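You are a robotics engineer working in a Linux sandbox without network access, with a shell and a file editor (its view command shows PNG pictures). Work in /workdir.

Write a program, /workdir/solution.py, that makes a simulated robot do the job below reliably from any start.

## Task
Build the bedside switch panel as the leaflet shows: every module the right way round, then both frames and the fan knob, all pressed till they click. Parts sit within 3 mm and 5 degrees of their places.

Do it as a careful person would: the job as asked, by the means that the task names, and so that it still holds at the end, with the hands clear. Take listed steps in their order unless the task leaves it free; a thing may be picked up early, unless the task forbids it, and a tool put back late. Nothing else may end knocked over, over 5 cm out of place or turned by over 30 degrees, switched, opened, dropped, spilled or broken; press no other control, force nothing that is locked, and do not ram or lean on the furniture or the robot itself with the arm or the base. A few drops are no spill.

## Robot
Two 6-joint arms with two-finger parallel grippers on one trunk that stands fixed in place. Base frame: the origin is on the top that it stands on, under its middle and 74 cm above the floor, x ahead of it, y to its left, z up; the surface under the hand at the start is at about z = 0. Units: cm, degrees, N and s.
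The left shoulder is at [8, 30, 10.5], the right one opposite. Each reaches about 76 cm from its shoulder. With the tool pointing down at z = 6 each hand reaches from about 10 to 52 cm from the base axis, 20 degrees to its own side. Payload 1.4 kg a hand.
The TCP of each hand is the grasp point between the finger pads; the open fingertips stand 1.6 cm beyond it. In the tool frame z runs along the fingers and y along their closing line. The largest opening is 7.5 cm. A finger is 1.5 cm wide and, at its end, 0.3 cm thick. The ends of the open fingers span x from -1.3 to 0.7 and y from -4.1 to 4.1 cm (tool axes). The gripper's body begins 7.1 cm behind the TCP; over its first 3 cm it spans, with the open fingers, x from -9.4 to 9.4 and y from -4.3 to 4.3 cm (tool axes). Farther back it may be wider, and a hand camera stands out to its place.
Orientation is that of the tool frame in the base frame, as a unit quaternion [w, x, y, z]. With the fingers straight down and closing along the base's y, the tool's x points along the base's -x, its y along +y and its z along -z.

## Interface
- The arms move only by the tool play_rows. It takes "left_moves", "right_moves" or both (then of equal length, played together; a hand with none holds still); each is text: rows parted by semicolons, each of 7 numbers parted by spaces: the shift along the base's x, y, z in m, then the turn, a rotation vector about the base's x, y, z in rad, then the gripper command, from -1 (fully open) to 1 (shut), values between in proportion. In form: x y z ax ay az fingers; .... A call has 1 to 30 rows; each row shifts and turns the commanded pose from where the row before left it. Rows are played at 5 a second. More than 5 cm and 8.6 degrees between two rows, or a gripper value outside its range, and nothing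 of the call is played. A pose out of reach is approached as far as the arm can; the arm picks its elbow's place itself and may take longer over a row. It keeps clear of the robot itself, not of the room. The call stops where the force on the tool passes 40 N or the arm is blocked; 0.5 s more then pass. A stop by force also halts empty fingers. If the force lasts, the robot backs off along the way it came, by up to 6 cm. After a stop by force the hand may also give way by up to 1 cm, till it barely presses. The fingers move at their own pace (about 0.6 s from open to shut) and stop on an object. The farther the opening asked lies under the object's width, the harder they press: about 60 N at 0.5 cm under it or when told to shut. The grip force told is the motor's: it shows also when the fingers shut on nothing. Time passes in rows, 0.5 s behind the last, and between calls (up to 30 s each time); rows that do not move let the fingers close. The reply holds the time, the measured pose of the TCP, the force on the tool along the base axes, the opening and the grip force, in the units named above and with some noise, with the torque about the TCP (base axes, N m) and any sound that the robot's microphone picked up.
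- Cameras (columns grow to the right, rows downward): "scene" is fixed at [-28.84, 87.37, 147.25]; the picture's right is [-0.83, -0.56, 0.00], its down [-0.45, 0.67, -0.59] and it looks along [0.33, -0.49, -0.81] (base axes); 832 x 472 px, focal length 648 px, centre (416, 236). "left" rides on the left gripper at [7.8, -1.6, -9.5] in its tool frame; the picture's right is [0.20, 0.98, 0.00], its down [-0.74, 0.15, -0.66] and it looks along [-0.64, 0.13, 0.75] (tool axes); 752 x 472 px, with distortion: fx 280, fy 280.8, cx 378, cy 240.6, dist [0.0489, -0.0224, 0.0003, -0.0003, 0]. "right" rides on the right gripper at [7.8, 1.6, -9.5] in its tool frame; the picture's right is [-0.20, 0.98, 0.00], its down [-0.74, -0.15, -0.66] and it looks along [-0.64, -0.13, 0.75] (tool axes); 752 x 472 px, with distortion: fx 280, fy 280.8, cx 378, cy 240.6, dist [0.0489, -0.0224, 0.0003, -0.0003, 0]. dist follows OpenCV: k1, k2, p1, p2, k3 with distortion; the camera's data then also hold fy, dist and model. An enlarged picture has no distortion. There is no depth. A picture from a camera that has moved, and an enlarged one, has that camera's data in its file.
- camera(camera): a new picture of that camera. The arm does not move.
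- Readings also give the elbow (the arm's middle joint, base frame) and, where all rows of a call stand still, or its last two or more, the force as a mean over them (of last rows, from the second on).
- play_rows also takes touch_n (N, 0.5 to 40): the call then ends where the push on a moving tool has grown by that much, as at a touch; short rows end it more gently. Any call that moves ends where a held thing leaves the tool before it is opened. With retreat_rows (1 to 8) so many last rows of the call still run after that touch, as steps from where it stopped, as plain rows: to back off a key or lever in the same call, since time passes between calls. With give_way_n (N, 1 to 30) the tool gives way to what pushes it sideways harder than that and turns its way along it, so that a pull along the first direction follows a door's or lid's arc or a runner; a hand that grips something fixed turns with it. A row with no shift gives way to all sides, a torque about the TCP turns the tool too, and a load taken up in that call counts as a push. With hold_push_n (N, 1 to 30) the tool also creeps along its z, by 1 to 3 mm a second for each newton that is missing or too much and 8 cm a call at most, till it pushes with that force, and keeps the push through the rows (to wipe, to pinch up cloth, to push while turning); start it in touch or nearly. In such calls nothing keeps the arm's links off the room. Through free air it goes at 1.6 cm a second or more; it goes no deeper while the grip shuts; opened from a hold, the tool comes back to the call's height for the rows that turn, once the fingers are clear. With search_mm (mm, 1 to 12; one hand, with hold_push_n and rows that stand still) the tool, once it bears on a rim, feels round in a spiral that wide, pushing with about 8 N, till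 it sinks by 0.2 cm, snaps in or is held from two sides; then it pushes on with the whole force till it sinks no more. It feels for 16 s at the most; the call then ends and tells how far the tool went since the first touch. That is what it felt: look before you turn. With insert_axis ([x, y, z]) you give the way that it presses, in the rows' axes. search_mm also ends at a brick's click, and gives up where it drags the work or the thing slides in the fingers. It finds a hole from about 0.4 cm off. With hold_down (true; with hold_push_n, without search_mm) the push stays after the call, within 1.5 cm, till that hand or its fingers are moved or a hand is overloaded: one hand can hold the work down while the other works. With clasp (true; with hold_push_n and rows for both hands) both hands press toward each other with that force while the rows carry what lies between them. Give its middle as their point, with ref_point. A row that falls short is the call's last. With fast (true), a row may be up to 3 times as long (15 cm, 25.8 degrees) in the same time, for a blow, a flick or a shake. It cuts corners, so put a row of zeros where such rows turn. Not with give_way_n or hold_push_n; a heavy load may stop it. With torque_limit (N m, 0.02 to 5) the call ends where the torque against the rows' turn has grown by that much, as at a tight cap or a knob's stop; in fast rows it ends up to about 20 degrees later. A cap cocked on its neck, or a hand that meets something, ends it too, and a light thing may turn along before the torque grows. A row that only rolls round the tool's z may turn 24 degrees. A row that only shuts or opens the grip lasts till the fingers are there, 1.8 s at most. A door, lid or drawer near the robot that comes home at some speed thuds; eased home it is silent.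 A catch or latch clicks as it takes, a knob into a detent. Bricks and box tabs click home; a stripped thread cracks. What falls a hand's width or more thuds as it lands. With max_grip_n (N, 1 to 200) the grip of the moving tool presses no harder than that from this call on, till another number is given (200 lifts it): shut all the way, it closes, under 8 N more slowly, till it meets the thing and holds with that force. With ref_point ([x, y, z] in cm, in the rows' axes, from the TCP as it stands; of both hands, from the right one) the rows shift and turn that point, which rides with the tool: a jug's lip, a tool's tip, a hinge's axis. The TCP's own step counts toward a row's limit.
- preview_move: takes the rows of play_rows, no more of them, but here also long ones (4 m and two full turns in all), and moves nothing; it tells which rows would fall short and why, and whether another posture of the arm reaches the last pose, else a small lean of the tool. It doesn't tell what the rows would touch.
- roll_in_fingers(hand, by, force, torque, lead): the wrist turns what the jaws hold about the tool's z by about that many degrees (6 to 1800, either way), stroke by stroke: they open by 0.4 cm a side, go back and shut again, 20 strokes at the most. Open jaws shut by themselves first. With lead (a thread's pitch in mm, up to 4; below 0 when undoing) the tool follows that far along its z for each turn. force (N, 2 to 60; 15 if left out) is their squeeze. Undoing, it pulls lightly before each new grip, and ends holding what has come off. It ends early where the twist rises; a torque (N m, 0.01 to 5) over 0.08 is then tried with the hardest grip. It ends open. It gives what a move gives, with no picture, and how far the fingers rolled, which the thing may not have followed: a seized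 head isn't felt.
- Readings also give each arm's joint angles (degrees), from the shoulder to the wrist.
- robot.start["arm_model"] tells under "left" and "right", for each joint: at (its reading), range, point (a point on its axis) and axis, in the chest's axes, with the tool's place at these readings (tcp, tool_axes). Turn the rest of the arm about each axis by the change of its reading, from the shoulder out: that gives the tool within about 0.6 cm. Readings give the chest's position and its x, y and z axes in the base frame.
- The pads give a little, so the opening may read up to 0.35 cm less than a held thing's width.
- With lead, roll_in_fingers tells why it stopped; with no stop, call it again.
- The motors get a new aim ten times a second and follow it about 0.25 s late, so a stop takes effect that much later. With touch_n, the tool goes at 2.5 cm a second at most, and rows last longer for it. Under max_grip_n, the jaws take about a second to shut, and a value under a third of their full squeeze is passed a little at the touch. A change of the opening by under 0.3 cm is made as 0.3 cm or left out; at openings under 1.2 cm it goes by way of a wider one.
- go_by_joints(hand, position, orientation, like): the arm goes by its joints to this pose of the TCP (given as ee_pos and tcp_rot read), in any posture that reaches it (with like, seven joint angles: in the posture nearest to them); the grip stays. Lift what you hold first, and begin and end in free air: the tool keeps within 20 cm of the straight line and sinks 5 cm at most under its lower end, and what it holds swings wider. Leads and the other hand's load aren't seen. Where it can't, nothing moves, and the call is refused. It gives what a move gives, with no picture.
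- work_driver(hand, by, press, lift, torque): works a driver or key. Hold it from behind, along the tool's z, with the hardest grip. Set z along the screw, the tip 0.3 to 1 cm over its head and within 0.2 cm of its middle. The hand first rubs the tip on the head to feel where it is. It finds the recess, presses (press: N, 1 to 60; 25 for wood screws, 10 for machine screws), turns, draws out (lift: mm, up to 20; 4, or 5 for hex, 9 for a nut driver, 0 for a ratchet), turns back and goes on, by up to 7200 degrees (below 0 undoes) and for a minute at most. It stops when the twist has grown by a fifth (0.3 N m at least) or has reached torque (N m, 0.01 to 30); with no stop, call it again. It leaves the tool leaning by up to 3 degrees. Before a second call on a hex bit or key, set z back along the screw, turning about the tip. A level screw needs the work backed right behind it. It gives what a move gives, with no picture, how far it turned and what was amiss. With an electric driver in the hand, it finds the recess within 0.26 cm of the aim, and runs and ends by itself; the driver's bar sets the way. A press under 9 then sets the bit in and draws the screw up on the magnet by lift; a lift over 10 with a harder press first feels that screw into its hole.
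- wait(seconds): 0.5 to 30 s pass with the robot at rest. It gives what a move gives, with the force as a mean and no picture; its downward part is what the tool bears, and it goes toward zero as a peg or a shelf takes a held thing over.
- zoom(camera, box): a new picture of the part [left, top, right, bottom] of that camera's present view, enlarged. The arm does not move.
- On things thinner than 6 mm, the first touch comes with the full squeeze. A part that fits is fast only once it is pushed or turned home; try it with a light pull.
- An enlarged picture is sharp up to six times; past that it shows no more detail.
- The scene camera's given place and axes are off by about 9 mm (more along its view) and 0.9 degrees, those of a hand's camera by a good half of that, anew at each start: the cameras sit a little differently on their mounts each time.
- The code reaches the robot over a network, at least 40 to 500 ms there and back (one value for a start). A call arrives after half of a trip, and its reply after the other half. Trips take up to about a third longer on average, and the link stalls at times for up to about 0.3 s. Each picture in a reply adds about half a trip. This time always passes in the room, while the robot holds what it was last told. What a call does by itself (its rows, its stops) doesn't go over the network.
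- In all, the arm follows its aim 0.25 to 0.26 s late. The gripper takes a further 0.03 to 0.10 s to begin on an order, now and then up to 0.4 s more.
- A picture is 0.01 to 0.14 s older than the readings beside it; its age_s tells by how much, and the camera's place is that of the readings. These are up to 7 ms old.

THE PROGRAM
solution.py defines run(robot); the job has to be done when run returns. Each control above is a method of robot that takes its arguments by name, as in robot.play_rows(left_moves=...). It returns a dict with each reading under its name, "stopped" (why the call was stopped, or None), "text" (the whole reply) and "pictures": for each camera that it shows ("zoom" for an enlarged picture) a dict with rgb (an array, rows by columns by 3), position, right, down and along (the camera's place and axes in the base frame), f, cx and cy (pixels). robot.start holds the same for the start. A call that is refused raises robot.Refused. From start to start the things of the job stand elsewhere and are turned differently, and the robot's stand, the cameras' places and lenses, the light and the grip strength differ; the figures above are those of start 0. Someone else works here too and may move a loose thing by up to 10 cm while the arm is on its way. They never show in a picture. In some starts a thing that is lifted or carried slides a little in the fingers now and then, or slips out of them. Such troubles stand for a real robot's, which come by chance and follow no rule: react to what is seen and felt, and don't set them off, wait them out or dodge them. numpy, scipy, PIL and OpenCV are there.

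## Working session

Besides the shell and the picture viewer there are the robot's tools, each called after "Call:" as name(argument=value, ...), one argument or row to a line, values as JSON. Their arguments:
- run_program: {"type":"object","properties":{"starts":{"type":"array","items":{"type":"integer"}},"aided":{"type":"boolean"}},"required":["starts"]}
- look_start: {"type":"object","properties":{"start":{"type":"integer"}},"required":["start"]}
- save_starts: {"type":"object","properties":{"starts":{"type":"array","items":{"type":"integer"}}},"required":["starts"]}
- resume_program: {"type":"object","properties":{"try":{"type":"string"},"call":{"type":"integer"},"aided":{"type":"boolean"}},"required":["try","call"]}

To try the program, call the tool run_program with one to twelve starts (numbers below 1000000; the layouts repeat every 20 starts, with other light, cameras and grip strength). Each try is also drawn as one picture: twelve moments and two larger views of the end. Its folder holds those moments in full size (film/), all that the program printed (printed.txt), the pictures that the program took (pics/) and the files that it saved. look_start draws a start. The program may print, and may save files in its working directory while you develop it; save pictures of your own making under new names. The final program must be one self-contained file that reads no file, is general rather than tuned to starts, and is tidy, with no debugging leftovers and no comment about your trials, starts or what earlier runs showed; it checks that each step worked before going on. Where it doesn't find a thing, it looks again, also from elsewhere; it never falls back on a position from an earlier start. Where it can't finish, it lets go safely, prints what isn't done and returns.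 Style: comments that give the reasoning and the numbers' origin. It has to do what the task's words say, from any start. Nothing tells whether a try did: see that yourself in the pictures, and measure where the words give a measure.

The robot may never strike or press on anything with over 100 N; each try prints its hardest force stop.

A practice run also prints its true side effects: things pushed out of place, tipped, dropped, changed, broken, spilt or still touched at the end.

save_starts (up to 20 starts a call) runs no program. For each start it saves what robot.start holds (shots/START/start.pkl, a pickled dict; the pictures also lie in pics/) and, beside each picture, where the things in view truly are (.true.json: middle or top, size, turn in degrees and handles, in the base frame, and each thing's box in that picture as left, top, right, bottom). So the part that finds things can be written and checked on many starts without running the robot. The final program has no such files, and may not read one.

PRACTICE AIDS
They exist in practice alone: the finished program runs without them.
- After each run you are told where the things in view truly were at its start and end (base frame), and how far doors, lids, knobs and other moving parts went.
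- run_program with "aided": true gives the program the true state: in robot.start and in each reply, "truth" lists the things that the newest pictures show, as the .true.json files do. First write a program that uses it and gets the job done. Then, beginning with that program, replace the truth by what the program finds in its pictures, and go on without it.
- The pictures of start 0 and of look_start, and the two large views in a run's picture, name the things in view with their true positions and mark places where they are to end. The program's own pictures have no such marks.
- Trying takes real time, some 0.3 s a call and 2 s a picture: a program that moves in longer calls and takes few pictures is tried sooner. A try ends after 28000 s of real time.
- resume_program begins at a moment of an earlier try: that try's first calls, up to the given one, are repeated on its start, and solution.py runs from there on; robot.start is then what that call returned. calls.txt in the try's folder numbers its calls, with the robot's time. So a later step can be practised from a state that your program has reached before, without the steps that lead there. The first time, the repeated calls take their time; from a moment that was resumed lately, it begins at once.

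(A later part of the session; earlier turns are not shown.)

Call:
run_program(
  starts=[1,2,3,4,5,6,7,9,12,13,15,17],
  aided=true,
)

```text
start 1: the program ran to its end; ended at 2590 s after 1769 calls; force stops 0; side effects: panel frame is still touched; picture: runs/016_start1/film.png
truly, at the start (base frame, cm): switch panel middle [28.6, -0.6, 2.1], turned -90.0 degrees; lamp switch middle [26.6, -29.0, 1.8], turned -118.0 degrees; lamp switch middle [33.9, 30.2, 2.5], turned -91.0 degrees; fan regulator middle [34.2, -25.8, 3.0], turned -91.0 degrees; privacy switch middle [25.0, 19.0, 1.8], turned 91.0 degrees; lamp switch middle [20.9, 14.0, 1.7], turned 166.0 degrees; charger module middle [24.1, 33.7, 1.8], turned -126.0 degrees; service switch middle [26.2, -23.7, 2.5], turned -91.0 degrees; blank module middle [31.7, 16.0, 1.8], turned 17.0 degrees; lamp switch middle [36.9, -18.7, 1.8], turned 49.0 degrees; socket module middle [33.8, 22.9, 2.5], turned -91.0 degrees; cover frame middle [43.3, 23.0, 2.1], turned -91.0 degrees; cover frame middle [43.7, -23.9, 2.1], turned -91.0 degrees; fan knob middle [21.2, -17.3, 1.3], turned -74.0 degrees; parts board middle [35.2, -23.8, 0.8], turned -91.0 degrees; parts board middle [34.8, 23.2, 0.8], turned -91.0 degrees
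truly, at the end (base frame, cm): switch panel middle [29.3, -1.6, 2.1], turned -95.0 degrees; lamp switch middle [24.9, -2.4, 3.7], turned -95.0 degrees; lamp switch middle [33.9, 1.3, 3.7], turned -95.0 degrees; fan regulator middle [44.7, 0.1, 2.5], turned -90.0 degrees; privacy switch middle [33.3, -5.3, 3.7], turned -95.0 degrees; lamp switch middle [33.1, -7.6, 3.7], turned -95.0 degrees; charger module middle [25.5, 4.3, 3.7], turned -95.0 degrees; service switch middle [25.3, 2.1, 3.7], turned -95.0 degrees; blank module middle [25.1, -0.1, 3.7], turned -95.0 degrees; lamp switch middle [34.1, 3.5, 3.7], turned -96.0 degrees; socket module middle [24.6, -5.7, 3.7], turned -95.0 degrees; cover frame middle [44.3, -2.9, 0.5], turned -106.0 degrees; cover frame middle [33.2, -0.5, 8.8], turned 90.0 degrees; fan knob middle [21.2, -17.4, 1.3], turned -75.0 degrees; parts board middle [34.8, 23.2, 0.8], turned -91.0 degrees; parts board middle [35.2, -23.8, 0.8], turned -91.0 degrees
CRASH

start 2: the program ran to its end; ended at 2504 s after 1613 calls; force stops 0; side effects: panel frame is still touched; panel frame is still touched; picture: runs/016_start2/film.png
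truly, at the start (base frame, cm): switch panel middle [36.1, -1.3, 2.1], turned -98.0 degrees; lamp switch middle [26.8, -33.0, 1.8], turned -123.0 degrees; lamp switch middle [33.9, 30.5, 2.5], turned -90.0 degrees; fan regulator middle [33.9, -27.5, 3.0], turned -90.0 degrees; privacy switch middle [24.0, 23.2, 1.8], turned 167.0 degrees; lamp switch middle [25.9, 16.5, 2.5], turned -90.0 degrees; charger module middle [23.5, 32.8, 1.8], turned -169.0 degrees; service switch middle [25.9, -25.5, 2.5], turned -90.0 degrees; blank module middle [30.6, 16.4, 1.8], turned -177.0 degrees; lamp switch middle [33.9, -18.5, 2.5], turned -90.0 degrees; socket module middle [33.9, 23.2, 2.5], turned -90.0 degrees; cover frame middle [43.4, 23.5, 2.1], turned -90.0 degrees; cover frame middle [43.4, -25.5, 2.1], turned -90.0 degrees; fan knob middle [28.5, -17.7, 1.7], turned 9.0 degrees; parts board middle [34.9, -25.5, 0.8], turned -90.0 degrees; parts board middle [34.9, 23.5, 0.8], turned -90.0 degrees
truly, at the end (base frame, cm): switch panel middle [36.1, -1.3, 2.1], turned -98.0 degrees; lamp switch middle [31.7, -1.8, 3.7], turned -98.0 degrees; lamp switch middle [40.9, 1.4, 3.7], turned -98.0 degrees; fan regulator middle [40.4, -1.9, 4.2], turned -99.0 degrees; privacy switch middle [39.9, -5.2, 3.7], turned -98.0 degrees; lamp switch middle [41.2, 3.6, 3.7], turned -99.0 degrees; charger module middle [32.7, 4.8, 3.7], turned -98.0 degrees; service switch middle [32.4, 2.6, 3.7], turned -98.0 degrees; blank module middle [32.0, 0.4, 3.7], turned 82.0 degrees; lamp switch middle [39.6, -7.4, 3.7], turned -97.0 degrees; socket module middle [31.2, -5.1, 3.7], turned -98.0 degrees; cover frame middle [40.7, 0.3, 6.2], turned -98.0 degrees; cover frame middle [40.6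, -0.3, 5.3], turned -98.0 degrees; fan knob middle [28.5, -17.7, 1.7], turned 9.0 degrees; leaflet middle [59.7, 5.1, 13.3], turned -91.0 degrees; parts board middle [34.9, -25.5, 0.8], turned -90.0 degrees
CRASH

start 3: the program ran to its end; ended at 2498 s after 1664 calls; force stops 0; side effects: none; picture: runs/016_start3/film.png
truly, at the start (base frame, cm): switch panel middle [26.0, -6.8, 2.1], turned 179.0 degrees; lamp switch middle [23.5, -38.0, 1.8], turned 107.0 degrees; lamp switch middle [34.9, 25.2, 2.5], turned -90.0 degrees; fan regulator middle [33.9, -32.5, 3.0], turned -90.0 degrees; privacy switch middle [24.6, 20.6, 1.8], turned -41.0 degrees; lamp switch middle [21.9, 11.7, 1.6], turned -171.0 degrees; charger module middle [25.1, 26.5, 1.8], turned -72.0 degrees; service switch middle [25.9, -32.8, 1.8], turned -19.0 degrees; blank module middle [34.9, 10.7, 2.5], turned -90.0 degrees; lamp switch middle [31.2, -23.4, 1.8], turned -171.0 degrees; socket module middle [32.9, 19.6, 2.5], turned -101.0 degrees; cover frame middle [44.4, 18.2, 2.1], turned -90.0 degrees; cover frame middle [43.4, -30.5, 2.1], turned -90.0 degrees; fan knob middle [21.2, -20.1, 1.4], turned -153.0 degrees; parts board middle [34.9, -30.5, 0.8], turned -90.0 degrees; parts board middle [35.9, 18.2, 0.8], turned -90.0 degrees
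truly, at the end (base frame, cm): switch panel middle [32.3, 13.6, 2.5], turned -85.0 degrees; lamp switch middle [36.1, 19.4, 4.3], turned -85.0 degrees; lamp switch middle [36.4, 17.2, 4.3], turned -86.0 degrees; fan regulator middle [48.1, 8.9, 2.2], turned 179.0 degrees; privacy switch middle [30.2, 36.1, 2.5], turned -90.0 degrees; lamp switch middle [19.7, 17.1, 1.0], turned 9.0 degrees; charger module middle [26.2, 41.8, 1.8], turned -77.0 degrees; service switch middle [25.9, -32.8, 1.8], turned -19.0 degrees; blank module middle [39.8, 27.9, 2.3], turned -10.0 degrees; lamp switch middle [31.2, -23.4, 1.8], turned -171.0 degrees; socket module middle [37.6, 36.2, 2.5], turned -62.0 degrees; cover frame middle [45.7, 32.0, 2.1], turned -91.0 degrees; cover frame middle [43.4, -30.5, 2.1], turned -90.0 degrees; fan knob middle [21.2, -20.1, 1.4], turned -153.0 degrees; parts board middle [34.9, -30.5, 0.8], turned -90.0 degrees; parts board middle [36.3, 33.3, 0.8], turned -95.0 degrees

start 4: the program ran to its end; ended at 2450 s after 1715 calls; force stops 1, the hardest at 40 N; side effects: panel frame is still touched; picture: runs/016_start4/film.png
truly, at the start (base frame, cm): switch panel middle [33.8, -2.2, 2.1], turned -94.0 degrees; lamp switch middle [33.7, 31.7, 2.5], turned -89.0 degrees; fan regulator middle [33.9, -27.5, 3.0], turned -90.0 degrees; privacy switch middle [25.8, 24.6, 2.5], turned -89.0 degrees; lamp switch middle [27.1, 16.7, 1.8], turned -156.0 degrees; charger module middle [25.7, 31.6, 2.5], turned -89.0 degrees; service switch middle [28.3, -29.7, 1.8], turned 71.0 degrees; blank module middle [33.9, 17.2, 2.5], turned -89.0 degrees; lamp switch middle [29.9, -18.9, 1.8], turned 178.0 degrees; socket module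 middle [33.8, 24.4, 2.5], turned -89.0 degrees; cover frame middle [43.3, 24.8, 2.1], turned -89.0 degrees; cover frame middle [43.4, -25.5, 2.1], turned -90.0 degrees; fan knob middle [25.9, -18.5, 1.7], turned -90.0 degrees; parts board middle [34.8, 24.7, 0.8], turned -89.0 degrees; parts board middle [34.9, -25.5, 0.8], turned -90.0 degrees; leaflet middle [60.9, 7.6, 13.3], turned -95.0 degrees
truly, at the end (base frame, cm): switch panel middle [33.8, -2.2, 2.1], turned -94.0 degrees; lamp switch middle [38.4, 3.0, 3.7], turned -94.0 degrees; lamp switch middle [38.3, 0.8, 3.7], turned -94.0 degrees; fan regulator middle [38.1, -2.5, 4.2], turned -94.0 degrees; privacy switch middle [37.9, -5.8, 3.7], turned -94.0 degrees; lamp switch middle [29.5, -3.1, 3.7], turned -93.0 degrees; charger module middle [29.9, 3.6, 3.7], turned -94.0 degrees; service switch middle [29.7, 1.4, 3.7], turned -95.0 degrees; blank module middle [29.6, -0.9, 3.7], turned -94.0 degrees; lamp switch middle [37.7, -8.1, 3.7], turned -94.0 degrees; socket module middle [29.2, -6.4, 3.7], turned -94.0 degrees; cover frame middle [38.0, -2.9, 7.2], turned -93.0 degrees; cover frame middle [36.2, -3.3, 5.5], turned -90.0 degrees; fan knob middle [25.9, -18.5, 1.7], turned -90.0 degrees; parts board middle [34.9, -25.5, 0.8], turned -90.0 degrees; leaflet middle [60.9, 7.6, 13.3], turned -95.0 degrees
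CRASH

start 5: the program ran to its end; ended at 2033 s after 1467 calls; force stops 0; side effects: none; picture: runs/016_start5/film.png
truly, at the start (base frame, cm): switch panel middle [33.3, -1.3, 2.1], turned -81.0 degrees; lamp switch middle [28.3, -31.5, 1.8], turned -90.0 degrees; lamp switch middle [33.9, 30.5, 2.5], turned -90.0 degrees; fan regulator middle [34.2, -24.6, 3.0], turned 71.0 degrees; privacy switch middle [25.2, 21.6, 1.8], turned 113.0 degrees; charger module middle [25.9, 31.6, 1.8], turned -93.0 degrees; service switch middle [25.9, -25.5, 2.5], turned -90.0 degrees; blank module middle [33.9, 16.0, 2.5], turned -90.0 degrees; lamp switch middle [33.9, -18.5, 2.5], turned -90.0 degrees; socket module middle [33.9, 23.2, 2.5], turned -90.0 degrees; cover frame middle [43.4, 23.5, 2.1], turned -90.0 degrees; cover frame middle [43.4, -25.5, 2.1], turned -90.0 degrees; fan knob middle [23.6, -17.4, 1.7], turned 11.0 degrees; parts board middle [34.9, -25.5, 0.8], turned -90.0 degrees; parts board middle [34.9, 23.5, 0.8], turned -90.0 degrees; leaflet middle [61.7, -7.1, 13.3], turned -91.0 degrees
truly, at the end (base frame, cm): switch panel middle [31.8, 32.4, 3.0], turned -12.0 degrees; lamp switch middle [28.3, -31.5, 1.8], turned -90.0 degrees; lamp switch middle [22.8, 35.6, 5.6], turned 74.0 degrees; fan regulator middle [29.6, 40.3, 6.7], turned 58.0 degrees; privacy switch middle [24.3, 20.2, 1.8], turned 152.0 degrees; lamp switch middle [23.0, 15.3, 1.8], turned 55.0 degrees; charger module middle [17.9, 20.5, 1.0], turned -56.0 degrees; service switch middle [25.9, -25.5, 2.5], turned -90.0 degrees; blank module middle [34.0, 16.4, 1.8], turned -88.0 degrees; lamp switch middle [24.3, -41.6, 1.7], turned 151.0 degrees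; socket module middle [29.9, 19.3, 2.5], turned -95.0 degrees; cover frame middle [46.2, 23.5, 1.7], turned -84.0 degrees; cover frame middle [43.4, -25.5, 2.1], turned -90.0 degrees; fan knob middle [23.6, -17.4, 1.7], turned 11.0 degrees; parts board middle [34.9, -25.5, 0.8], turned -90.0 degrees; parts board middle [34.9, 23.5, 0.8], turned -90.0 degrees

start 6: the program ran to its end; ended at 2596 s after 1252 calls; force stops 0; side effects: panel frame is still touched; picture: runs/016_start6/film.png
truly, at the start (base frame, cm): switch panel middle [27.8, -0.9, 2.1], turned -97.0 degrees; lamp switch middle [23.8, -32.7, 1.8], turned -174.0 degrees; lamp switch middle [33.9, 30.5, 2.5], turned -90.0 degrees; fan regulator middle [33.0, -34.7, 3.0], turned -161.0 degrees; privacy switch middle [25.9, 23.5, 2.5], turned -90.0 degrees; lamp switch middle [25.9, 16.5, 2.5], turned -90.0 degrees; charger module middle [24.5, 32.1, 1.8], turned -136.0 degrees; service switch middle [26.1, -25.7, 2.5], turned -92.0 degrees; blank module middle [33.9, 16.0, 2.5], turned -90.0 degrees; lamp switch middle [37.8, -17.0, 1.8], turned -167.0 degrees; socket module middle [33.9, 23.2, 2.5], turned -90.0 degrees; cover frame middle [43.4, 23.5, 2.1], turned -90.0 degrees; cover frame middle [43.6, -26.2, 2.1], turned -92.0 degrees; fan knob middle [22.9, -21.3, 1.7], turned -64.0 degrees; parts board middle [35.1, -25.9, 0.8], turned -92.0 degrees; parts board middle [34.9, 23.5, 0.8], turned -90.0 degrees
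truly, at the end (base frame, cm): switch panel middle [27.8, -1.0, 2.1], turned -97.0 degrees; lamp switch middle [31.4, -7.0, 3.7], turned -97.0 degrees; lamp switch middle [32.7, 4.0, 3.7], turned -97.0 degrees; fan regulator middle [32.1, -1.5, 4.2], turned -97.0 degrees; privacy switch middle [31.7, -4.8, 3.7], turned -97.0 degrees; lamp switch middle [32.5, 1.8, 3.7], turned -97.0 degrees; charger module middle [24.2, 5.1, 3.7], turned -97.0 degrees; service switch middle [24.0, 2.8, 3.7], turned -97.0 degrees; blank module middle [23.6, 0.6, 3.7], turned -98.0 degrees; lamp switch middle [23.4, -1.6, 3.7], turned -96.0 degrees; socket module middle [23.0, -4.9, 3.7], turned -97.0 degrees; cover frame middle [32.1, -1.5, 5.5], turned -97.0 degrees; cover frame middle [32.1, -1.6, 4.5], turned -97.0 degrees; fan knob middle [22.9, -21.3, 1.7], turned -64.0 degrees; parts board middle [35.1, -25.9, 0.8], turned -92.0 degrees; parts board middle [34.9, 23.5, 0.8], turned -90.0 degrees
CRASH

start 7: the program ran to its end; ended at 1981 s after 1531 calls; force stops 0; side effects: none; picture: runs/016_start7/film.png
truly, at the start (base frame, cm): switch panel middle [31.6, -5.5, 2.1], turned -93.0 degrees; lamp switch middle [26.7, -40.7, 2.5], turned -86.0 degrees; lamp switch middle [34.6, 27.5, 1.8], turned 51.0 degrees; fan regulator middle [33.3, -40.7, 3.0], turned -102.0 degrees; privacy switch middle [28.8, 18.6, 1.8], turned -8.0 degrees; lamp switch middle [25.0, 12.7, 1.8], turned 127.0 degrees; charger module middle [24.5, 28.6, 1.8], turned 51.0 degrees; service switch middle [23.6, -33.4, 1.8], turned -141.0 degrees; blank module middle [33.9, 11.0, 2.5], turned -90.0 degrees; lamp switch middle [38.2, -29.1, 1.8], turned -4.0 degrees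; socket module middle [33.9, 18.2, 2.5], turned -90.0 degrees; cover frame middle [43.4, 18.5, 2.1], turned -90.0 degrees; cover frame middle [43.7, -32.6, 2.1], turned -86.0 degrees; fan knob middle [22.9, -22.2, 1.5], turned 42.0 degrees; parts board middle [35.2, -33.1, 0.8], turned -86.0 degrees; parts board middle [34.9, 18.5, 0.8], turned -90.0 degrees
truly, at the end (base frame, cm): switch panel middle [37.2, -21.7, 2.1], turned 94.0 degrees; lamp switch middle [33.2, -25.3, 3.7], turned 94.0 degrees; lamp switch middle [34.6, 27.5, 1.8], turned 51.0 degrees; fan regulator middle [32.9, -22.0, 4.3], turned 93.0 degrees; privacy switch middle [28.8, -35.8, 2.5], turned 150.0 degrees; lamp switch middle [25.0, 12.7, 1.8], turned 127.0 degrees; charger module middle [24.5, 28.6, 1.8], turned 51.0 degrees; service switch middle [20.2, -42.1, 1.8], turned -151.0 degrees; blank module middle [33.9, 11.0, 2.5], turned -90.0 degrees; lamp switch middle [33.3, -27.5, 3.7], turned 94.0 degrees; socket module middle [33.9, 18.2, 2.5], turned -90.0 degrees; cover frame middle [43.4, 18.5, 2.1], turned -90.0 degrees; cover frame middle [40.2, -44.7, 2.1], turned -96.0 degrees; fan knob middle [23.1, -22.5, 0.9], turned 44.0 degrees; parts board middle [31.7, -43.8, 0.8], turned -96.0 degrees; parts board middle [34.9, 18.5, 0.8], turned -90.0 degrees

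start 9: the program ran to its end; ended at 765 s after 542 calls; force stops 0; side effects: none; picture: runs/016_start9/film.png
truly, at the start (base frame, cm): switch panel middle [29.4, 8.6, 2.1], turned -90.0 degrees; lamp switch middle [25.5, -24.2, 1.8], turned -150.0 degrees; lamp switch middle [30.8, 39.9, 1.8], turned -112.0 degrees; fan regulator middle [33.0, -24.3, 3.0], turned 161.0 degrees; privacy switch middle [26.4, 33.4, 2.5], turned -88.0 degrees; lamp switch middle [21.1, 27.7, 1.5], turned -168.0 degrees; charger module middle [23.7, 39.0, 1.8], turned -29.0 degrees; service switch middle [26.2, -17.3, 1.8], turned 62.0 degrees; blank module middle [37.7, 25.4, 1.8], turned -70.0 degrees; lamp switch middle [34.3, -8.8, 2.5], turned -95.0 degrees; socket module middle [34.4, 33.3, 2.5], turned -88.0 degrees; cover frame middle [43.9, 33.8, 2.1], turned -88.0 degrees; cover frame middle [43.2, -16.6, 2.1], turned -95.0 degrees; fan knob middle [26.4, -8.1, 1.7], turned -95.0 degrees; parts board middle [35.4, 33.6, 0.8], turned -88.0 degrees; parts board middle [34.7, -15.9, 0.8], turned -95.0 degrees
truly, at the end (base frame, cm): switch panel middle [24.2, -6.6, 4.2], turned -92.0 degrees; lamp switch middle [25.5, -24.2, 1.8], turned -150.0 degrees; lamp switch middle [31.1, 40.1, 1.8], turned -120.0 degrees; fan regulator middle [30.6, 18.7, 2.2], turned 29.0 degrees; privacy switch middle [26.3, 33.2, 2.5], turned -91.0 degrees; lamp switch middle [21.1, 27.7, 1.5], turned -168.0 degrees; charger module middle [23.7, 39.0, 1.8], turned -29.0 degrees; service switch middle [26.2, -17.4, 1.8], turned 61.0 degrees; blank module middle [37.7, 25.4, 1.8], turned -70.0 degrees; lamp switch middle [34.8, -9.5, 2.5], turned -90.0 degrees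; socket module middle [34.4, 33.3, 2.5], turned -88.0 degrees; cover frame middle [43.9, 33.8, 2.1], turned -88.0 degrees; cover frame middle [43.2, -16.6, 2.1], turned -95.0 degrees; parts board middle [35.4, 33.6, 0.8], turned -88.0 degrees; parts board middle [34.8, -15.9, 0.8], turned -95.0 degrees

start 12: the program ran to its end; ended at 1852 s after 1070 calls; force stops 0; side effects: none; picture: runs/016_start12/film.png
truly, at the start (base frame, cm): switch panel middle [36.0, -1.1, 2.1], turned -82.0 degrees; lamp switch middle [27.7, -31.1, 1.8], turned 49.0 degrees; lamp switch middle [33.9, 30.5, 2.5], turned -90.0 degrees; fan regulator middle [33.8, -28.2, 3.0], turned -91.0 degrees; privacy switch middle [27.9, 23.1, 1.8], turned -157.0 degrees; lamp switch middle [24.1, 16.1, 1.8], turned 58.0 degrees; charger module middle [22.6, 33.1, 1.8], turned -169.0 degrees; service switch middle [23.5, -25.1, 1.8], turned -126.0 degrees; blank module middle [31.8, 16.6, 1.8], turned -117.0 degrees; lamp switch middle [32.2, -18.3, 1.8], turned -55.0 degrees; socket module middle [33.9, 23.2, 2.5], turned -90.0 degrees; cover frame middle [43.4, 23.5, 2.1], turned -90.0 degrees; cover frame middle [43.3, -26.3, 2.1], turned -91.0 degrees; fan knob middle [21.0, -16.7, 1.4], turned -121.0 degrees; parts board middle [34.8, -26.2, 0.8], turned -91.0 degrees; parts board middle [34.9, 23.5, 0.8], turned -90.0 degrees
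truly, at the end (base frame, cm): switch panel middle [36.1, -1.1, 2.1], turned -81.0 degrees; lamp switch middle [41.1, -5.9, 3.7], turned -82.0 degrees; lamp switch middle [39.9, 2.9, 3.7], turned -82.0 degrees; fan regulator middle [40.3, -0.4, 4.2], turned -82.0 degrees; privacy switch middle [40.8, -3.7, 3.7], turned -82.0 degrees; lamp switch middle [39.5, 5.1, 3.7], turned -80.0 degrees; charger module middle [31.0, 3.8, 3.7], turned -82.0 degrees; service switch middle [31.3, 1.6, 3.7], turned -82.0 degrees; blank module middle [31.7, -0.6, 3.7], turned -81.0 degrees; lamp switch middle [32.0, -2.8, 3.7], turned -81.0 degrees; socket module middle [32.5, -6.1, 3.7], turned -81.0 degrees; cover frame middle [38.3, -0.7, 6.0], turned -84.0 degrees; cover frame middle [39.5, -0.6, 5.2], turned -82.0 degrees; fan knob middle [21.0, -16.7, 1.4], turned -121.0 degrees; parts board middle [34.8, -26.2, 0.8], turned -91.0 degrees; parts board middle [34.9, 23.5, 0.8], turned -90.0 degrees

start 13: the program ran to its end; ended at 2576 s after 1876 calls; force stops 0; side effects: panel frame is still touched; picture: runs/016_start13/film.png
truly, at the start (base frame, cm): switch panel middle [23.1, -5.7, 2.1], turned 173.0 degrees; lamp switch middle [16.3, -37.9, 2.5], turned -89.0 degrees; fan regulator middle [24.4, -39.7, 3.0], turned 27.0 degrees; privacy switch middle [15.4, 17.1, 1.8], turned 106.0 degrees; lamp switch middle [18.1, 9.9, 1.8], turned -74.0 degrees; service switch middle [16.1, -30.9, 2.5], turned -89.0 degrees; blank module middle [24.8, 10.6, 2.5], turned -90.0 degrees; lamp switch middle [27.3, -25.8, 1.8], turned -13.0 degrees; socket module middle [24.8, 17.8, 2.5], turned -90.0 degrees; cover frame middle [34.3, 18.1, 2.1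], turned -90.0 degrees; cover frame middle [33.6, -30.5, 2.1], turned -89.0 degrees; fan knob middle [13.1, -23.8, 1.7], turned -149.0 degrees; parts board middle [25.1, -30.7, 0.8], turned -89.0 degrees; parts board middle [25.8, 18.1, 0.8], turned -90.0 degrees; leaflet middle [50.4, -8.1, 13.3], turned -89.0 degrees
truly, at the end (base frame, cm): switch panel middle [23.1, -5.6, 2.1], turned 173.0 degrees; lamp switch middle [28.1, -10.6, 3.7], turned 173.0 degrees; lamp switch middle [25.9, -10.3, 3.7], turned 173.0 degrees; fan regulator middle [22.6, -9.9, 4.2], turned 173.0 degrees; privacy switch middle [19.3, -9.5, 3.9], turned 173.0 degrees; lamp switch middle [22.5, -1.2, 3.7], turned 173.0 degrees; charger module middle [29.1, -2.1, 3.7], turned 173.0 degrees; service switch middle [26.9, -1.8, 3.7], turned 174.0 degrees; blank module middle [24.7, -1.5, 3.7], turned -6.0 degrees; lamp switch middle [17.1, -9.2, 3.7], turned 173.0 degrees; socket module middle [19.2, -0.8, 3.7], turned 173.0 degrees; cover frame middle [34.3, 18.1, 2.1], turned -90.0 degrees; cover frame middle [22.7, -9.9, 4.5], turned 173.0 degrees; fan knob middle [13.1, -23.8, 1.7], turned -149.0 degrees; parts board middle [25.1, -30.7, 0.8], turned -89.0 degrees; parts board middle [25.8, 18.1, 0.8], turned -90.0 degrees
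CRASH

start 15: the program ran to its end; ended at 1226 s after 714 calls; force stops 1, the hardest at 41 N; side effects: none; picture: runs/016_start15/film.png
truly, at the start (base frame, cm): switch panel middle [24.9, -10.0, 2.1], turned -92.0 degrees; lamp switch middle [22.4, -45.7, 1.8], turned -47.0 degrees; lamp switch middle [29.2, 22.2, 1.8], turned -11.0 degrees; fan regulator middle [29.3, -40.2, 3.0], turned -69.0 degrees; privacy switch middle [23.5, 14.4, 1.8], turned 24.0 degrees; lamp switch middle [18.4, 5.9, 1.8], turned 73.0 degrees; charger module middle [20.9, 20.5, 2.5], turned -90.0 degrees; service switch middle [19.8, -35.1, 1.8], turned 115.0 degrees; blank module middle [28.1, 5.3, 1.8], turned -7.0 degrees; lamp switch middle [30.4, -32.7, 1.8], turned -140.0 degrees; socket module middle [28.9, 13.2, 2.5], turned -90.0 degrees; cover frame middle [38.4, 13.5, 2.1], turned -90.0 degrees; cover frame middle [39.1, -35.7, 2.1], turned -89.0 degrees; fan knob middle [18.7, -25.6, 1.7], turned 43.0 degrees; parts board middle [30.6, -35.8, 0.8], turned -89.0 degrees; parts board middle [29.9, 13.5, 0.8], turned -90.0 degrees
truly, at the end (base frame, cm): switch panel middle [29.1, -10.6, 2.1], turned -93.0 degrees; lamp switch middle [33.1, -16.3, 3.8], turned -93.0 degrees; lamp switch middle [33.7, -5.2, 3.7], turned -93.0 degrees; fan regulator middle [33.4, -10.8, 4.2], turned -93.0 degrees; privacy switch middle [33.2, -14.1, 3.7], turned -93.0 degrees; lamp switch middle [33.6, -7.5, 3.7], turned -93.0 degrees; charger module middle [25.1, -4.8, 3.7], turned -92.0 degrees; service switch middle [25.0, -7.0, 3.7], turned -93.0 degrees; blank module middle [24.8, -9.2, 3.6], turned -93.0 degrees; lamp switch middle [24.5, -28.2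, 1.8], turned 58.0 degrees; cover frame middle [38.7, 13.7, 2.1], turned -90.0 degrees; cover frame middle [39.8, -35.1, 2.1], turned -91.0 degrees; fan knob middle [19.6, -24.5, 1.7], turned 41.0 degrees; parts board middle [31.3, -35.1, 0.8], turned -90.0 degrees; parts board middle [30.2, 13.7, 0.8], turned -90.0 degrees; leaflet middle [57.9, -12.7, 13.3], turned -90.0 degrees

start 17: the program ran to its end; ended at 2775 s after 1679 calls; force stops 0; side effects: none; picture: runs/016_start17/film.png
truly, at the start (base frame, cm): switch panel middle [27.9, -1.4, 2.1], turned -91.0 degrees; lamp switch middle [25.8, -31.7, 2.5], turned -92.0 degrees; lamp switch middle [33.8, 32.3, 2.5], turned -83.0 degrees; fan regulator middle [33.5, -25.4, 3.0], turned -5.0 degrees; privacy switch middle [24.3, 26.2, 1.8], turned -61.0 degrees; charger module middle [27.5, 34.2, 1.8], turned 41.0 degrees; service switch middle [24.4, -24.4, 1.8], turned 50.0 degrees; blank module middle [40.4, 14.0, 1.5], turned -78.0 degrees; lamp switch middle [32.9, -18.2, 1.8], turned -150.0 degrees; socket module middle [32.3, 26.0, 2.5], turned 121.0 degrees; cover frame middle [44.0, 26.4, 2.1], turned -83.0 degrees; cover frame middle [43.5, -25.4, 2.1], turned -92.0 degrees; fan knob middle [26.3, -17.7, 1.7], turned -92.0 degrees; parts board middle [35.5, 25.5, 0.8], turned -83.0 degrees; parts board middle [35.0, -25.0, 0.8], turned -92.0 degrees; leaflet middle [62.8, -2.6, 13.3], turned -90.0 degrees
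truly, at the end (base frame, cm): switch panel middle [28.0, -1.4, 2.1], turned -91.0 degrees; lamp switch middle [32.4, 4.1, 3.7], turned -91.0 degrees; lamp switch middle [32.3, 1.9, 3.7], turned -91.0 degrees; fan regulator middle [32.3, -1.5, 4.2], turned -91.0 degrees; privacy switch middle [32.2, -4.8, 3.7], turned -91.0 degrees; lamp switch middle [32.2, -7.0, 3.7], turned -91.0 degrees; charger module middle [23.8, 4.2, 3.8], turned -91.0 degrees; service switch middle [23.7, 2.0, 3.7], turned -92.0 degrees; blank module middle [23.7, -0.2, 3.7], turned -91.0 degrees; lamp switch middle [23.7, -2.5, 3.8], turned -91.0 degrees; socket module middle [23.6, -5.8, 3.7], turned -91.0 degrees; cover frame middle [44.0, 26.4, 2.1], turned -83.0 degrees; cover frame middle [32.3, -1.5, 4.5], turned -91.0 degrees; fan knob middle [26.3, -17.7, 1.7], turned -92.0 degrees; parts board middle [35.5, 25.5, 0.8], turned -83.0 degrees; parts board middle [35.1, -25.0, 0.8], turned -92.0 degrees
CRASH
```

```bash
cd /workdir; sort -k3 -n tmp/mon.txt | head -2; for s in 1 2 3 4 5 6 7 9 12 13 15 17; do echo $s $(wc -l < runs/016_start$s/dev.txt) steps $(grep -c STEP runs/016_start$s/dev.txt) surveys $(grep -c SURVEY runs/016_start$s/dev.txt) $(tail -1 runs/016_start$s/dev.txt); done; cut -c1-200 runs/016_start9/dev.txt | head -70
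```

```text
22:53 MemAvailable: 1627804 kB 4.81
23:15 MemAvailable: 1694528 kB 1.11
1 564 steps 42 surveys 19 CPU 182 real 4806
2 592 steps 32 surveys 2 CPU 75 real 4820
3 376 steps 22 surveys 62 CPU 433 real 4600
4 587 steps 31 surveys 2 CPU 91 real 4801
5 309 steps 15 surveys 61 CPU 411 real 4055
6 563 steps 29 surveys 2 CPU 71 real 4803
7 335 steps 19 surveys 62 CPU 403 real 3975
9 114 steps 14 surveys 18 CPU 367 real 1699
12 330 steps 40 surveys 12 CPU 208 real 3169
13 570 steps 30 surveys 1 CPU 59 real 4800
15 217 steps 33 surveys 10 CPU 141 real 2125
17 492 steps 33 surveys 4 CPU 95 real 4801
CALIB True 22 [6, 4] [9.17 7.89 4.39 3.04]
SURVEY #38 ['left', 'right'] False 17s panel [29.52  8.48] -90.1 missing []
    la0.64(30,40,t86) se0.63(26,-18,t86) so0.61(34,33,t0) kn0.61(26,-8,t0) fr0.60(43,-17,t1) ch0.60(23,39,t86) la0.59(26,-24,t86) la0.57(34,-9,t1) bl0.54(38,25,t86) fr0.54(44,34,t1) re0.51(33,-24,t1) 
STEP #38 t36 regulator (regulator) right IN 14 15 w4.5 sure [ 33.11 -24.49   3.1 ] [33.82  8.47  5.27] c1.1
  #40 again 0.84 92 [ 0.    0.03 -0.07 -0.18  0.67 -0.06]
  #46 hand 0.84 67 [-0.08 -0.01  0.13 -0.05  0.34  0.02]
  #46 panel 0.94 222 [-0.14 -0.12  0.15 -0.11  0.55  0.32] [0.72 0.8 ]
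  off [-0.08 -0.04  3.19 -0.36 -0.16  0.16] 
  off [ 0.02  0.02  2.51 -0.37 -0.15  0.07] 
  off [-0.01 -0.13  0.24  1.28  0.43 -0.03] 
    #68 t98 right=4 p [33.12, 8.73, 6.08] F [1.0, 0.0, 0.8] w 4.45 52.2 row 4 (right): the arm was blocked (hand on something outsid 
  off [ 0.02 -0.06  0.22  0.7  -0.28  0.12] 
  #73 hand 0.57 66 [ 0.23  0.02  0.07 -0.36  0.21 -0.21]
  #73 panel 0.24 217 [-0.29 -0.21 -0.04  0.4  -0.24 -0.48] [0.3  0.21]
    #74 t104 right=10 p [32.74, -28.41, 19.9] F [0.9, -0.6, -13.3] w 4.45 51.9  s far as the arm can: row 10 (row 10: joint 4 at its end (1 is at the shoulder); short by 4.
SURVEY #95 ['right'] False 5s panel [29.4   8.62] -89.8 missing ['lamp', 'service', 'lamp', 'frame', 'knob']
    la0.64(30,40,t86) so0.61(34,33,t0) ch0.60(23,39,t86) bl0.54(38,25,t86) fr0.54(44,34,t1) re0.51(34,8,t0) la0.48(21,28,t102) pr0.38(26,33,t0)
    #96 t130 right=26 p [43.03, -9.68, 28.69] F [-2.2, -1.2, -16.5] w 4.45 51.6  s far as the arm can: row 16 (row 16: joint 4 at its end (1 is at the shoulder); short by 1.
  #98 hand 0.58 66 [-0.11  0.11 -0.13 -0.25  0.25 -0.02]
    #105 t142 right=30 touch=10 p [28.74, -6.94, 9.45] F [-2.0, -0.6, -3.2] w 4.42 49.6 row 3 (right): the force on the tool changed by as much as w 
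STEP #106 t143 regulator (regulator) left IN 13 10 w4.5 sure [29.31 -7.19  7.92] [33.7   8.63  5.27] c0.8
  #109 again 0.56 90 [-0.33 -0.69 -0.02  0.31 -0.12 -2.54]
  #115 hand 0.52 75 [ 0.17 -0.13 -0.12  0.6  -1.57 -0.91]
  #115 panel 0.10 205 [-0.04 -0.27  0.14 -1.05 -0.52  3.35] [0.05 0.1 ]
SURVEY #133 ['left'] False 6s panel [29.4   8.62] -89.8 missing ['lamp', 'lamp', 'service', 'lamp', 'frame', 'knob']
    re0.51(34,8,t1) fr0.54(44,34,t1) so0.52(34,33,t0) ch0.49(23,39,t82) la0.48(21,27,t104) bl0.42(38,25,t86) pr0.37(26,33,t0)
  #135 hand 0.58 76 [ 0.06 -0.07 -0.07  0.67 -0.06 -0.71]
  #135 panel 0.09 208 [ 0.58 -0.27 -0.13 -0.76  0.38  1.39] [0.05 0.1 ]
SURVEY #153 ['left'] False 5s panel [29.4   8.62] -89.8 missing ['lamp', 'service', 'lamp', 'frame', 'knob']
    re0.51(33,9,t1) ch0.57(23,39,t86) fr0.55(44,34,t1) so0.49(34,34,t1) la0.49(21,28,t105) bl0.38(38,26,t86) pr0.36(26,33,t0) la0.35(20,-2,t19)
  #155 hand 0.75 76 [ 0.01  0.01 -0.08  1.05 -0.29  0.14]
  #155 panel 0.09 220 [ 0.43  0.17  0.   -1.    0.33  1.03] [0.12 0.11]
SURVEY #173 ['left'] False 6s panel [29.4   8.62] -89.8 missing ['lamp', 'privacy', 'lamp', 'service', 'lamp', 'frame', 'knob']
    re0.51(34,9,t1) ch0.59(23,39,t87) fr0.53(44,34,t1) so0.51(34,34,t1) la0.50(21,28,t105) bl0.38(38,26,t86)
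  #175 hand 0.78 76 [ 0.   -0.02 -0.02  0.73 -0.01  0.4 ]
  #175 panel 0.15 215 [ 0.56  0.3   0.14  0.36 -0.38 -0.59] [0.12 0.14]
SURVEY #193 ['left'] False 5s panel [29.4   8.62] -89.8 missing ['lamp', 'service', 'lamp', 'frame', 'knob']
    re0.51(34,9,t0) ch0.58(23,39,t86) fr0.55(44,34,t1) so0.55(34,34,t0) la0.49(21,27,t105) bl0.40(38,26,t86) pr0.36(26,33,t0) la0.32(20,-2,t18)
  #195 hand 0.80 76 [ 0.01  0.01  0.01  0.61 -0.1   0.36]
  #195 panel 0.07 225 [ 0.33  0.45  0.29 -0.45 -0.06  0.66] [0.11 0.1 ]
SURVEY #213 ['left'] False 5s panel [29.4   8.62] -89.8 missing ['lamp', 'lamp', 'service', 'lamp', 'frame', 'knob']
    re0.51(34,9,t0) ch0.59(23,39,t86) fr0.55(44,34,t1) so0.54(34,34,t0) la0.49(21,28,t105) pr0.38(26,33,t0) bl0.34(38,26,t86)
  #215 hand 0.86 78 [-0.15  0.18 -0.04  0.57  0.45  0.37]
    #216 t287 left_=10 touch=10 p [29.43, 38.67, 7.66] F [-0.1, -1.3, -1.1] w 4.37 49.4 row 8 (left): the force on the tool changed by as much as wa 
    #217 t288 left_=6 touch=10 p [29.49, 38.72, 7.61] F [1.7, 0.7, 0.5] w 4.37 49.5 row 4 (left): the force on the tool changed by as much as wa 
SURVEY #236 ['left'] False 5s panel [29.4   8.62] -89.8 missing ['lamp', 'service', 'lamp', 'frame', 'knob']
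    re0.51(29,39,t0) ch0.59(23,39,t86) fr0.55(44,34,t1) so0.50(34,33,t2) la0.48(21,28,t105) bl0.39(38,26,t86) la0.36(20,-2,t19) pr0.32(26,34,t0)
  #238 hand 0.87 77 [ 0.03  0.15 -0.01  0.19 -0.88  0.39]
    #239 t314 left_=10 touch=10 p [33.1, 40.48, 7.8] F [-0.5, -1.0, -0.6] w 4.37 50.0 row 8 (left): the force on the tool changed by as much as wa 
    #240 t316 left_=6 touch=10 p [33.06, 40.39, 7.66] F [-0.4, -0.1, 0.2] w 4.37 49.6 row 4 (left): the force on the tool changed by as much as wa 
SURVEY #259 ['left'] False 5s panel [29.4   8.62] -89.8 missing ['privacy', 'lamp', 'service', 'lamp', 'frame', 'knob']
    re0.51(33,41,t1) fr0.58(44,34,t1) ch0.57(23,39,t85) so0.53(34,33,t0) la0.47(21,27,t105) bl0.40(38,26,t86) la0.36(20,-2,t18)
  #261 hand 0.89 77 [-0.05 -0.03  0.01  0.11  0.46  0.2 ]
    #262 t344 left_=11 touch=10 p [32.69, 40.53, 7.7] F [0.0, -0.6, -0.9] w 4.37 49.8 row 9 (left): the force on the tool changed by as much as wa 
    #263 t345 left_=6 touch=10 p [32.58, 40.5, 7.73] F [-0.4, 0.7, -1.2] w 4.37 49.7 row 4 (left): the force on the tool changed by as much as wa 
SURVEY #283 ['left'] False 5s panel [29.4   8.62] -89.8 missing ['privacy', 'lamp', 'service', 'lamp', 'frame', 'knob']
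    re0.51(32,41,t0) ch0.59(23,40,t86) fr0.55(44,34,t1) so0.52(34,33,t1) la0.47(21,28,t105) bl0.39(38,26,t86) la0.36(20,-3,t15)
    #284 t374 left_=30 touch=10 p [28.19, 37.76, 7.53] F [-0.2, -0.6, 0.8] w 4.37 49.5 row 23 (left): the force on the tool changed by as much as w 
    #285 t376 left_=21 touch=10 p [28.3, 37.5, 5.61] F [-0.7, -0.2, 1.9] w 4.37 50.1 row 7 (left): the force on the tool changed by as much as wa 
    #286 t377 left_=18 touch=10 p [28.07, 37.47, 5.63] F [-0.8, -1.5, -0.1] w 4.37 49.7 row 4 (left): the force on the tool changed by as much as wa 
STEP #287 t379 regulator (regulator) left IN -4 0 w4.5 sure [27.38 37.68  3.18] [33.7   8.63  5.27] c0.5
  #289 again 0.73 90 [-0.14  0.18 -0.13 -0.53 -0.83  0.82]
  #295 hand 0.66 74 [ 0.15 -0.2  -0.19 -0.75 -2.32  0.52]
  #295 panel 0.06 203 [ 0.25  0.17 -0.08 -0.44  0.01 -0.8 ] [0.09 0.07]
SURVEY #313 ['left'] False 5s panel [29.4   8.62] -89.8 missing ['lamp', 'service', 'lamp', 'frame', 'knob']
    re0.51(34,8,t3) ch0.59(23,40,t86) fr0.55(44,34,t0) la0.45(21,28,t105) so0.44(34,33,t1) pr0.40(26,33,t0) bl0.40(38,25,t86) la0.36(20,-3,t20)
  #315 hand 0.76 74 [-0.02 -0.01  0.07 -1.18 -0.78  0.11]
  #315 panel 0.06 188 [ 0.06 -0.04 -0.06 -0.05 -0.12  0.71] [0.13 0.08]
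SURVEY #333 ['left'] False 6s panel [29.4   8.62] -89.8 missing ['lamp', 'service', 'lamp', 'frame', 'knob']
    re0.51(34,9,t2) ch0.59(23,39,t87) fr0.54(44,34,t1) so0.52(34,33,t1) la0.48(21,27,t105) bl0.39(38,25,t86) la0.35(20,-2,t19) pr0.33(26,33,t0)
```

```bash
cd /workdir; cat tmp/raw.py tmp/tr.py; python3 tmp/raw.py 016_start9 44-73 | cut -c1-230; python3 tmp/tr.py 016_start9 '' 46-73 | cut -c1-250
```

```text
import pickle,sys,numpy as np
np.set_printoptions(precision=2, suppress=True, linewidth=200)
D=pickle.load(open(f'/workdir/runs/{sys.argv[1]}/log.pkl','rb'))
rng=[tuple(map(int,a.split('-'))) for a in sys.argv[2:]]
for e in D['log']:
    if any(a<=e['n']<=b for a,b in rng):
        kw=e['kw'];r=e['reply']
        if e['name']!='play_rows': print(e['n'],e['name']);continue
        h='left' if 'left_moves' in kw else 'right'
        rows=np.array([list(map(float,x.split())) for x in kw[h+'_moves'].split(';')])
        print(e['n'],'t%.1f'%r['time'],h[0],len(rows),rows[:,:3].sum(0)*100,np.degrees(rows[:,3:6].sum(0)),'T' if 'touch_n' in kw else 'S' if 'search_mm' in kw else '-','p',np.array(r[h+'_ee_pos']),'F',np.array(r[h+'_wrist_force']),'M',np.array(r[h+'_moment']),r[h+'_grip_width'],(r['stopped'] or '')[11:45],r.get('heard',''))
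import pickle,sys,numpy as np
D=pickle.load(open(f'/workdir/runs/{sys.argv[1]}/log.pkl','rb'))
rng=[tuple(map(int,a.split('-'))) for a in sys.argv[3:]]
for e in D['log']:
    if any(a<=e['n']<=b for a,b in rng) and e['name']=='play_rows':
        r=e['reply'];h='left' if 'left_moves' in e['kw'] else 'right'
        T=[t for t in r.get('truth',[]) if sys.argv[2] in t['name']]
        T.sort(key=lambda t:np.linalg.norm(np.subtract(t['centre'],r[h+'_ee_pos'])))
        print(e['n'],r[h+'_ee_pos'],r[h+'_wrist_force'],r.get('heard',''),[[t[k] for k in ('centre','yaw','tilt','foot_top_z')] for t in T][:1] )
print([(t['name'],t['size'],t['foot_top_z']) for t in D['log'][-3]['reply']['truth']])
44 t64.2 r 2 [-0.01 -0.    4.3 ] [-0.  0.  0.] - p [ 32.63 -24.19   8.46] F [-0.6 -0.1 -0.4] M [ 0.04 -0.05  0.01] 4.4  
45 t67.6 r 14 [ 0.55 32.86  1.84] [  2.09   0.81 108.87] - p [33.59  8.3  10.6 ] F [-2.5 -4.7 -2.2] M [ 0.05  0.01 -0.02] 4.4  
46 zoom
47 t68.5 r 1 [-0.51  0.44 -1.38] [-0.24  0.27  0.74] - p [33.05  8.79  9.21] F [ 0.4  0.5 -0.4] M [0.   0.03 0.03] 4.4  
48 t69.3 r 1 [ 0.03 -0.05 -0.39] [ 0.17 -0.35 -0.17] - p [33.11  8.7   8.53] F [4.2 4.3 0.7] M [-0.06  0.02  0.01] 4.4  
49 t70.5 r 3 [-0.03  0.05 -1.41] [ 0.16 -0.36 -0.08] - p [32.98  8.81  7.06] F [2.1 1.6 1.2] M [-0.02  0.02 -0.01] 4.4  
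50 t71.7 r 3 [ 0.    0.01 -1.3 ] [0. 0. 0.] - p [33.    8.78  6.31] F [2.  1.9 2.4] M [-0.03  0.13  0.  ] 4.4  
51 t73.3 r 5 [-0.72 -1.02 -2.25] [-4.03  2.8   0.01] - p [32.96  8.72  6.13] F [-3.8 -3.3  4.9] M [ 0.02  0.09 -0.01] 4.4  
52 t74.5 r 3 [-0.4  -0.58 -1.49] [-2.02  1.4   0.  ] - p [32.96  8.72  6.08] F [ 1.2 -0.5 11.1] M [-0.03  0.24  0.02] 4.4  
53 t75.7 r 3 [-0.43 -0.61 -1.33] [-2.02  1.4   0.  ] - p [32.88  8.77  6.01] F [ 1.9  1.3 15.1] M [-0.06  0.3   0.  ] 4.4  
54 t76.8 r 3 [-0.45 -0.65 -1.31] [-2.02  1.4   0.  ] - p [32.87  8.72  5.9 ] F [-0.1 -0.4 17.5] M [-0.1  -0.1   0.02] 4.4  
55 t78.0 r 3 [-0.48 -0.69 -1.3 ] [-2.02  1.4   0.  ] - p [32.77  8.7   5.72] F [-1.6 -1.4 21.9] M [-0.05 -0.13 -0.02] 4.4  
56 t79.2 r 3 [-0.5  -0.73 -1.33] [-2.    1.38  0.01] - p [32.69  8.53  5.45] F [-1.2 -1.2 24.8] M [ 0.01 -0.19  0.08] 4.4  
57 t80.4 r 3 [-0.55 -0.79 -1.36] [-2.02  1.39  0.01] - p [32.74  8.46  5.01] F [-2.  -1.6 27.7] M [ 0.   -0.29 -0.01] 4.4  
58 t85.0 r 20 [3.53 5.06 9.57] [ 16.13 -11.17  -0.03] - p [32.95  8.76  6.26] F [-1.  -1.9  3.1] M [0.   0.03 0.03] 4.4  
59 t86.4 r 3 [-0.  -0.   0.2] [-0.  0.  0.] - p [33.    8.8   6.13] F [-0.9 -0.9  1.5] M [0.   0.02 0.04] 5.1  
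60 t87.8 r 2 [0. 0. 0.] [0. 0. 0.] - p [33.05  8.76  6.1 ] F [-3.6 -4.7 -0.7] M [ 0.07 -0.55  0.01] 4.45  
61 t88.6 r 1 [ 0.13 -0.01 -0.44] [-0.45  1.27  0.06] - p [33.18  8.7   6.08] F [-3.  -1.9  2.4] M [ 0.06 -0.72 -0.18] 4.45  
62 t90.2 r 5 [-0.71 -1.02 -2.32] [-4.01  2.79  0.01] - p [33.13  8.71  5.96] F [-3.3 -3.2  7.4] M [ 0.13 -0.62 -0.09] 4.45  
63 t91.4 r 3 [-0.4  -0.57 -1.43] [-2.01  1.39  0.  ] - p [33.14  8.71  5.85] F [-2.7 -2.8 12. ] M [ 0.05 -0.53 -0.09] 4.45  
64 t92.6 r 3 [-0.43 -0.61 -1.39] [-2.    1.39  0.01] - p [33.08  8.68  5.77] F [-1.8 -2.7 16.9] M [ 0.12 -0.43 -0.02] 4.45  
65 t93.7 r 3 [-0.45 -0.65 -1.32] [-2.01  1.39  0.01] - p [33.08  8.7   5.71] F [-1.9 -0.2 21.4] M [ 0.   -0.37 -0.04] 4.45  
66 t94.9 r 3 [-0.47 -0.68 -1.26] [-2.01  1.39  0.01] - p [32.99  8.6   5.49] F [-1.8 -2.5 23.5] M [-0.01 -0.31 -0.04] 4.45  
67 t96.1 r 3 [-0.51 -0.74 -1.36] [-2.01  1.38  0.01] - p [32.94  8.53  4.94] F [-0.7 -0.5 28.4] M [-0.02 -0.18 -0.02] 4.45  
68 t97.6 r 4 [-0.59 -0.87 -1.63] [-2.02  1.37  0.01] - p [33.12  8.73  6.08] F [1.  0.  0.8] M [-0.08  0.26  0.15] 4.45 row 4 (right hand): the arm was bl 
69 t98.6 r 2 [-0.01 -0.02  4.08] [-0.  0.  0.] - p [33.09  8.67  6.27] F [ -1.1  -2.7 -10.4] M [ 0.14 -0.17 -0.02] 4.45  
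70 t99.6 r 2 [0.02 0.04 3.89] [ 2.57 -1.69 -0.12] - p [33.35  8.32  8.85] F [ -2.5  -4.4 -14.9] M [ 0.05 -0.53  0.  ] 4.45  
71 t100.3 r 1 [-0.24  0.39  1.31] [ 2.92 -0.71 -0.15] - p [33.3   8.43  9.39] F [  4.3   6.4 -11.9] M [-0.04 -0.6   0.06] 4.45  
72 t101.2 r 1 [-0.13  0.32  0.62] [1.61 0.43 0.04] - p [33.07  8.63  9.99] F [ -2.1  -3.6 -14.6] M [ 0.  -0.6  0. ] 4.45  
73 zoom
47 [33.05, 8.79, 9.21] [0.4, 0.5, -0.4]  [[[33.7, 8.6, 7.3], -90.0, 0, [5.1, 9.5]]]
48 [33.11, 8.7, 8.53] [4.2, 4.3, 0.7]  [[[33.6, 8.6, 6.5], -90.0, 0, [4.3, 8.7]]]
49 [32.98, 8.81, 7.06] [2.1, 1.6, 1.2]  [[[33.6, 8.6, 5.1], -90.0, 0, [2.9, 7.3]]]
50 [33.0, 8.78, 6.31] [2.0, 1.9, 2.4]  [[[33.6, 8.6, 4.4], -90.0, 1, [2.1, 6.6]]]
51 [32.96, 8.72, 6.13] [-3.8, -3.3, 4.9]  [[[33.6, 8.6, 4.4], -90.0, 0, [2.1, 6.6]]]
52 [32.96, 8.72, 6.08] [1.2, -0.5, 11.1]  [[[33.6, 8.6, 4.4], -90.0, 1, [2.1, 6.6]]]
53 [32.88, 8.77, 6.01] [1.9, 1.3, 15.1]  [[[33.6, 8.6, 4.4], -90.0, 1, [2.1, 6.6]]]
54 [32.87, 8.72, 5.9] [-0.1, -0.4, 17.5]  [[[33.6, 8.6, 4.3], -90.0, 1, [2.1, 6.6]]]
55 [32.77, 8.7, 5.72] [-1.6, -1.4, 21.9]  [[[33.6, 8.6, 4.3], -90.0, 1, [2.1, 6.6]]]
56 [32.69, 8.53, 5.45] [-1.2, -1.2, 24.8]  [[[33.6, 8.6, 4.3], -90.0, 1, [2.0, 6.6]]]
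57 [32.74, 8.46, 5.01] [-2.0, -1.6, 27.7]  [[[33.6, 8.6, 4.3], -90.0, 1, [2.0, 6.6]]]
58 [32.95, 8.76, 6.26] [-1.0, -1.9, 3.1]  [[[33.6, 8.6, 4.4], -91.0, 2, [2.1, 6.6]]]
59 [33.0, 8.8, 6.13] [-0.9, -0.9, 1.5]  [[[33.6, 8.6, 4.3], -90.0, 0, [2.1, 6.5]]]
60 [33.05, 8.76, 6.1] [-3.6, -4.7, -0.7]  [[[33.6, 8.6, 4.3], -90.0, 0, [2.1, 6.6]]]
61 [33.18, 8.7, 6.08] [-3.0, -1.9, 2.4]  [[[33.6, 8.6, 4.3], -90.0, 1, [2.1, 6.6]]]
62 [33.13, 8.71, 5.96] [-3.3, -3.2, 7.4]  [[[33.7, 8.6, 4.3], -90.0, 1, [2.1, 6.6]]]
63 [33.14, 8.71, 5.85] [-2.7, -2.8, 12.0]  [[[33.7, 8.6, 4.3], -90.0, 1, [2.1, 6.6]]]
64 [33.08, 8.68, 5.77] [-1.8, -2.7, 16.9]  [[[33.7, 8.6, 4.3], -90.0, 1, [2.1, 6.6]]]
65 [33.08, 8.7, 5.71] [-1.9, -0.2, 21.4]  [[[33.7, 8.6, 4.3], -90.0, 1, [2.1, 6.6]]]
66 [32.99, 8.6, 5.49] [-1.8, -2.5, 23.5]  [[[33.7, 8.6, 4.3], -90.0, 1, [2.1, 6.6]]]
67 [32.94, 8.53, 4.94] [-0.7, -0.5, 28.4]  [[[33.7, 8.6, 4.3], -90.0, 1, [2.1, 6.6]]]
68 [33.12, 8.73, 6.08] [1.0, 0.0, 0.8]  [[[33.7, 8.6, 4.3], -90.0, 0, [2.1, 6.6]]]
69 [33.09, 8.67, 6.27] [-1.1, -2.7, -10.4]  [[[33.7, 8.6, 4.4], -90.0, 2, [2.1, 6.7]]]
70 [33.35, 8.32, 8.85] [-2.5, -4.4, -14.9]  [[[33.8, 8.3, 6.9], -90.0, 2, [4.6, 9.2]]]
71 [33.3, 8.43, 9.39] [4.3, 6.4, -11.9]  [[[33.8, 8.2, 7.2], -90.0, 2, [5.0, 9.5]]]
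72 [33.07, 8.63, 9.99] [-2.1, -3.6, -14.6]  [[[33.6, 8.5, 8.0], -90.0, 0, [5.7, 10.2]]]
[('switch panel', [20.0, 19.0, 4.2], [-0.2, 8.7]), ('lamp switch', [2.2, 4.5, 3.3], [0.7, 3.0]), ('lamp switch', [2.2, 4.5, 3.3], [0.7, 3.0]), ('fan regulator', [4.4, 4.5, 4.4], [0.0, 4.4]), ('privacy switch', [2.2, 4.5, 3.3], [0.8, 4.1]), ('lamp swi
```

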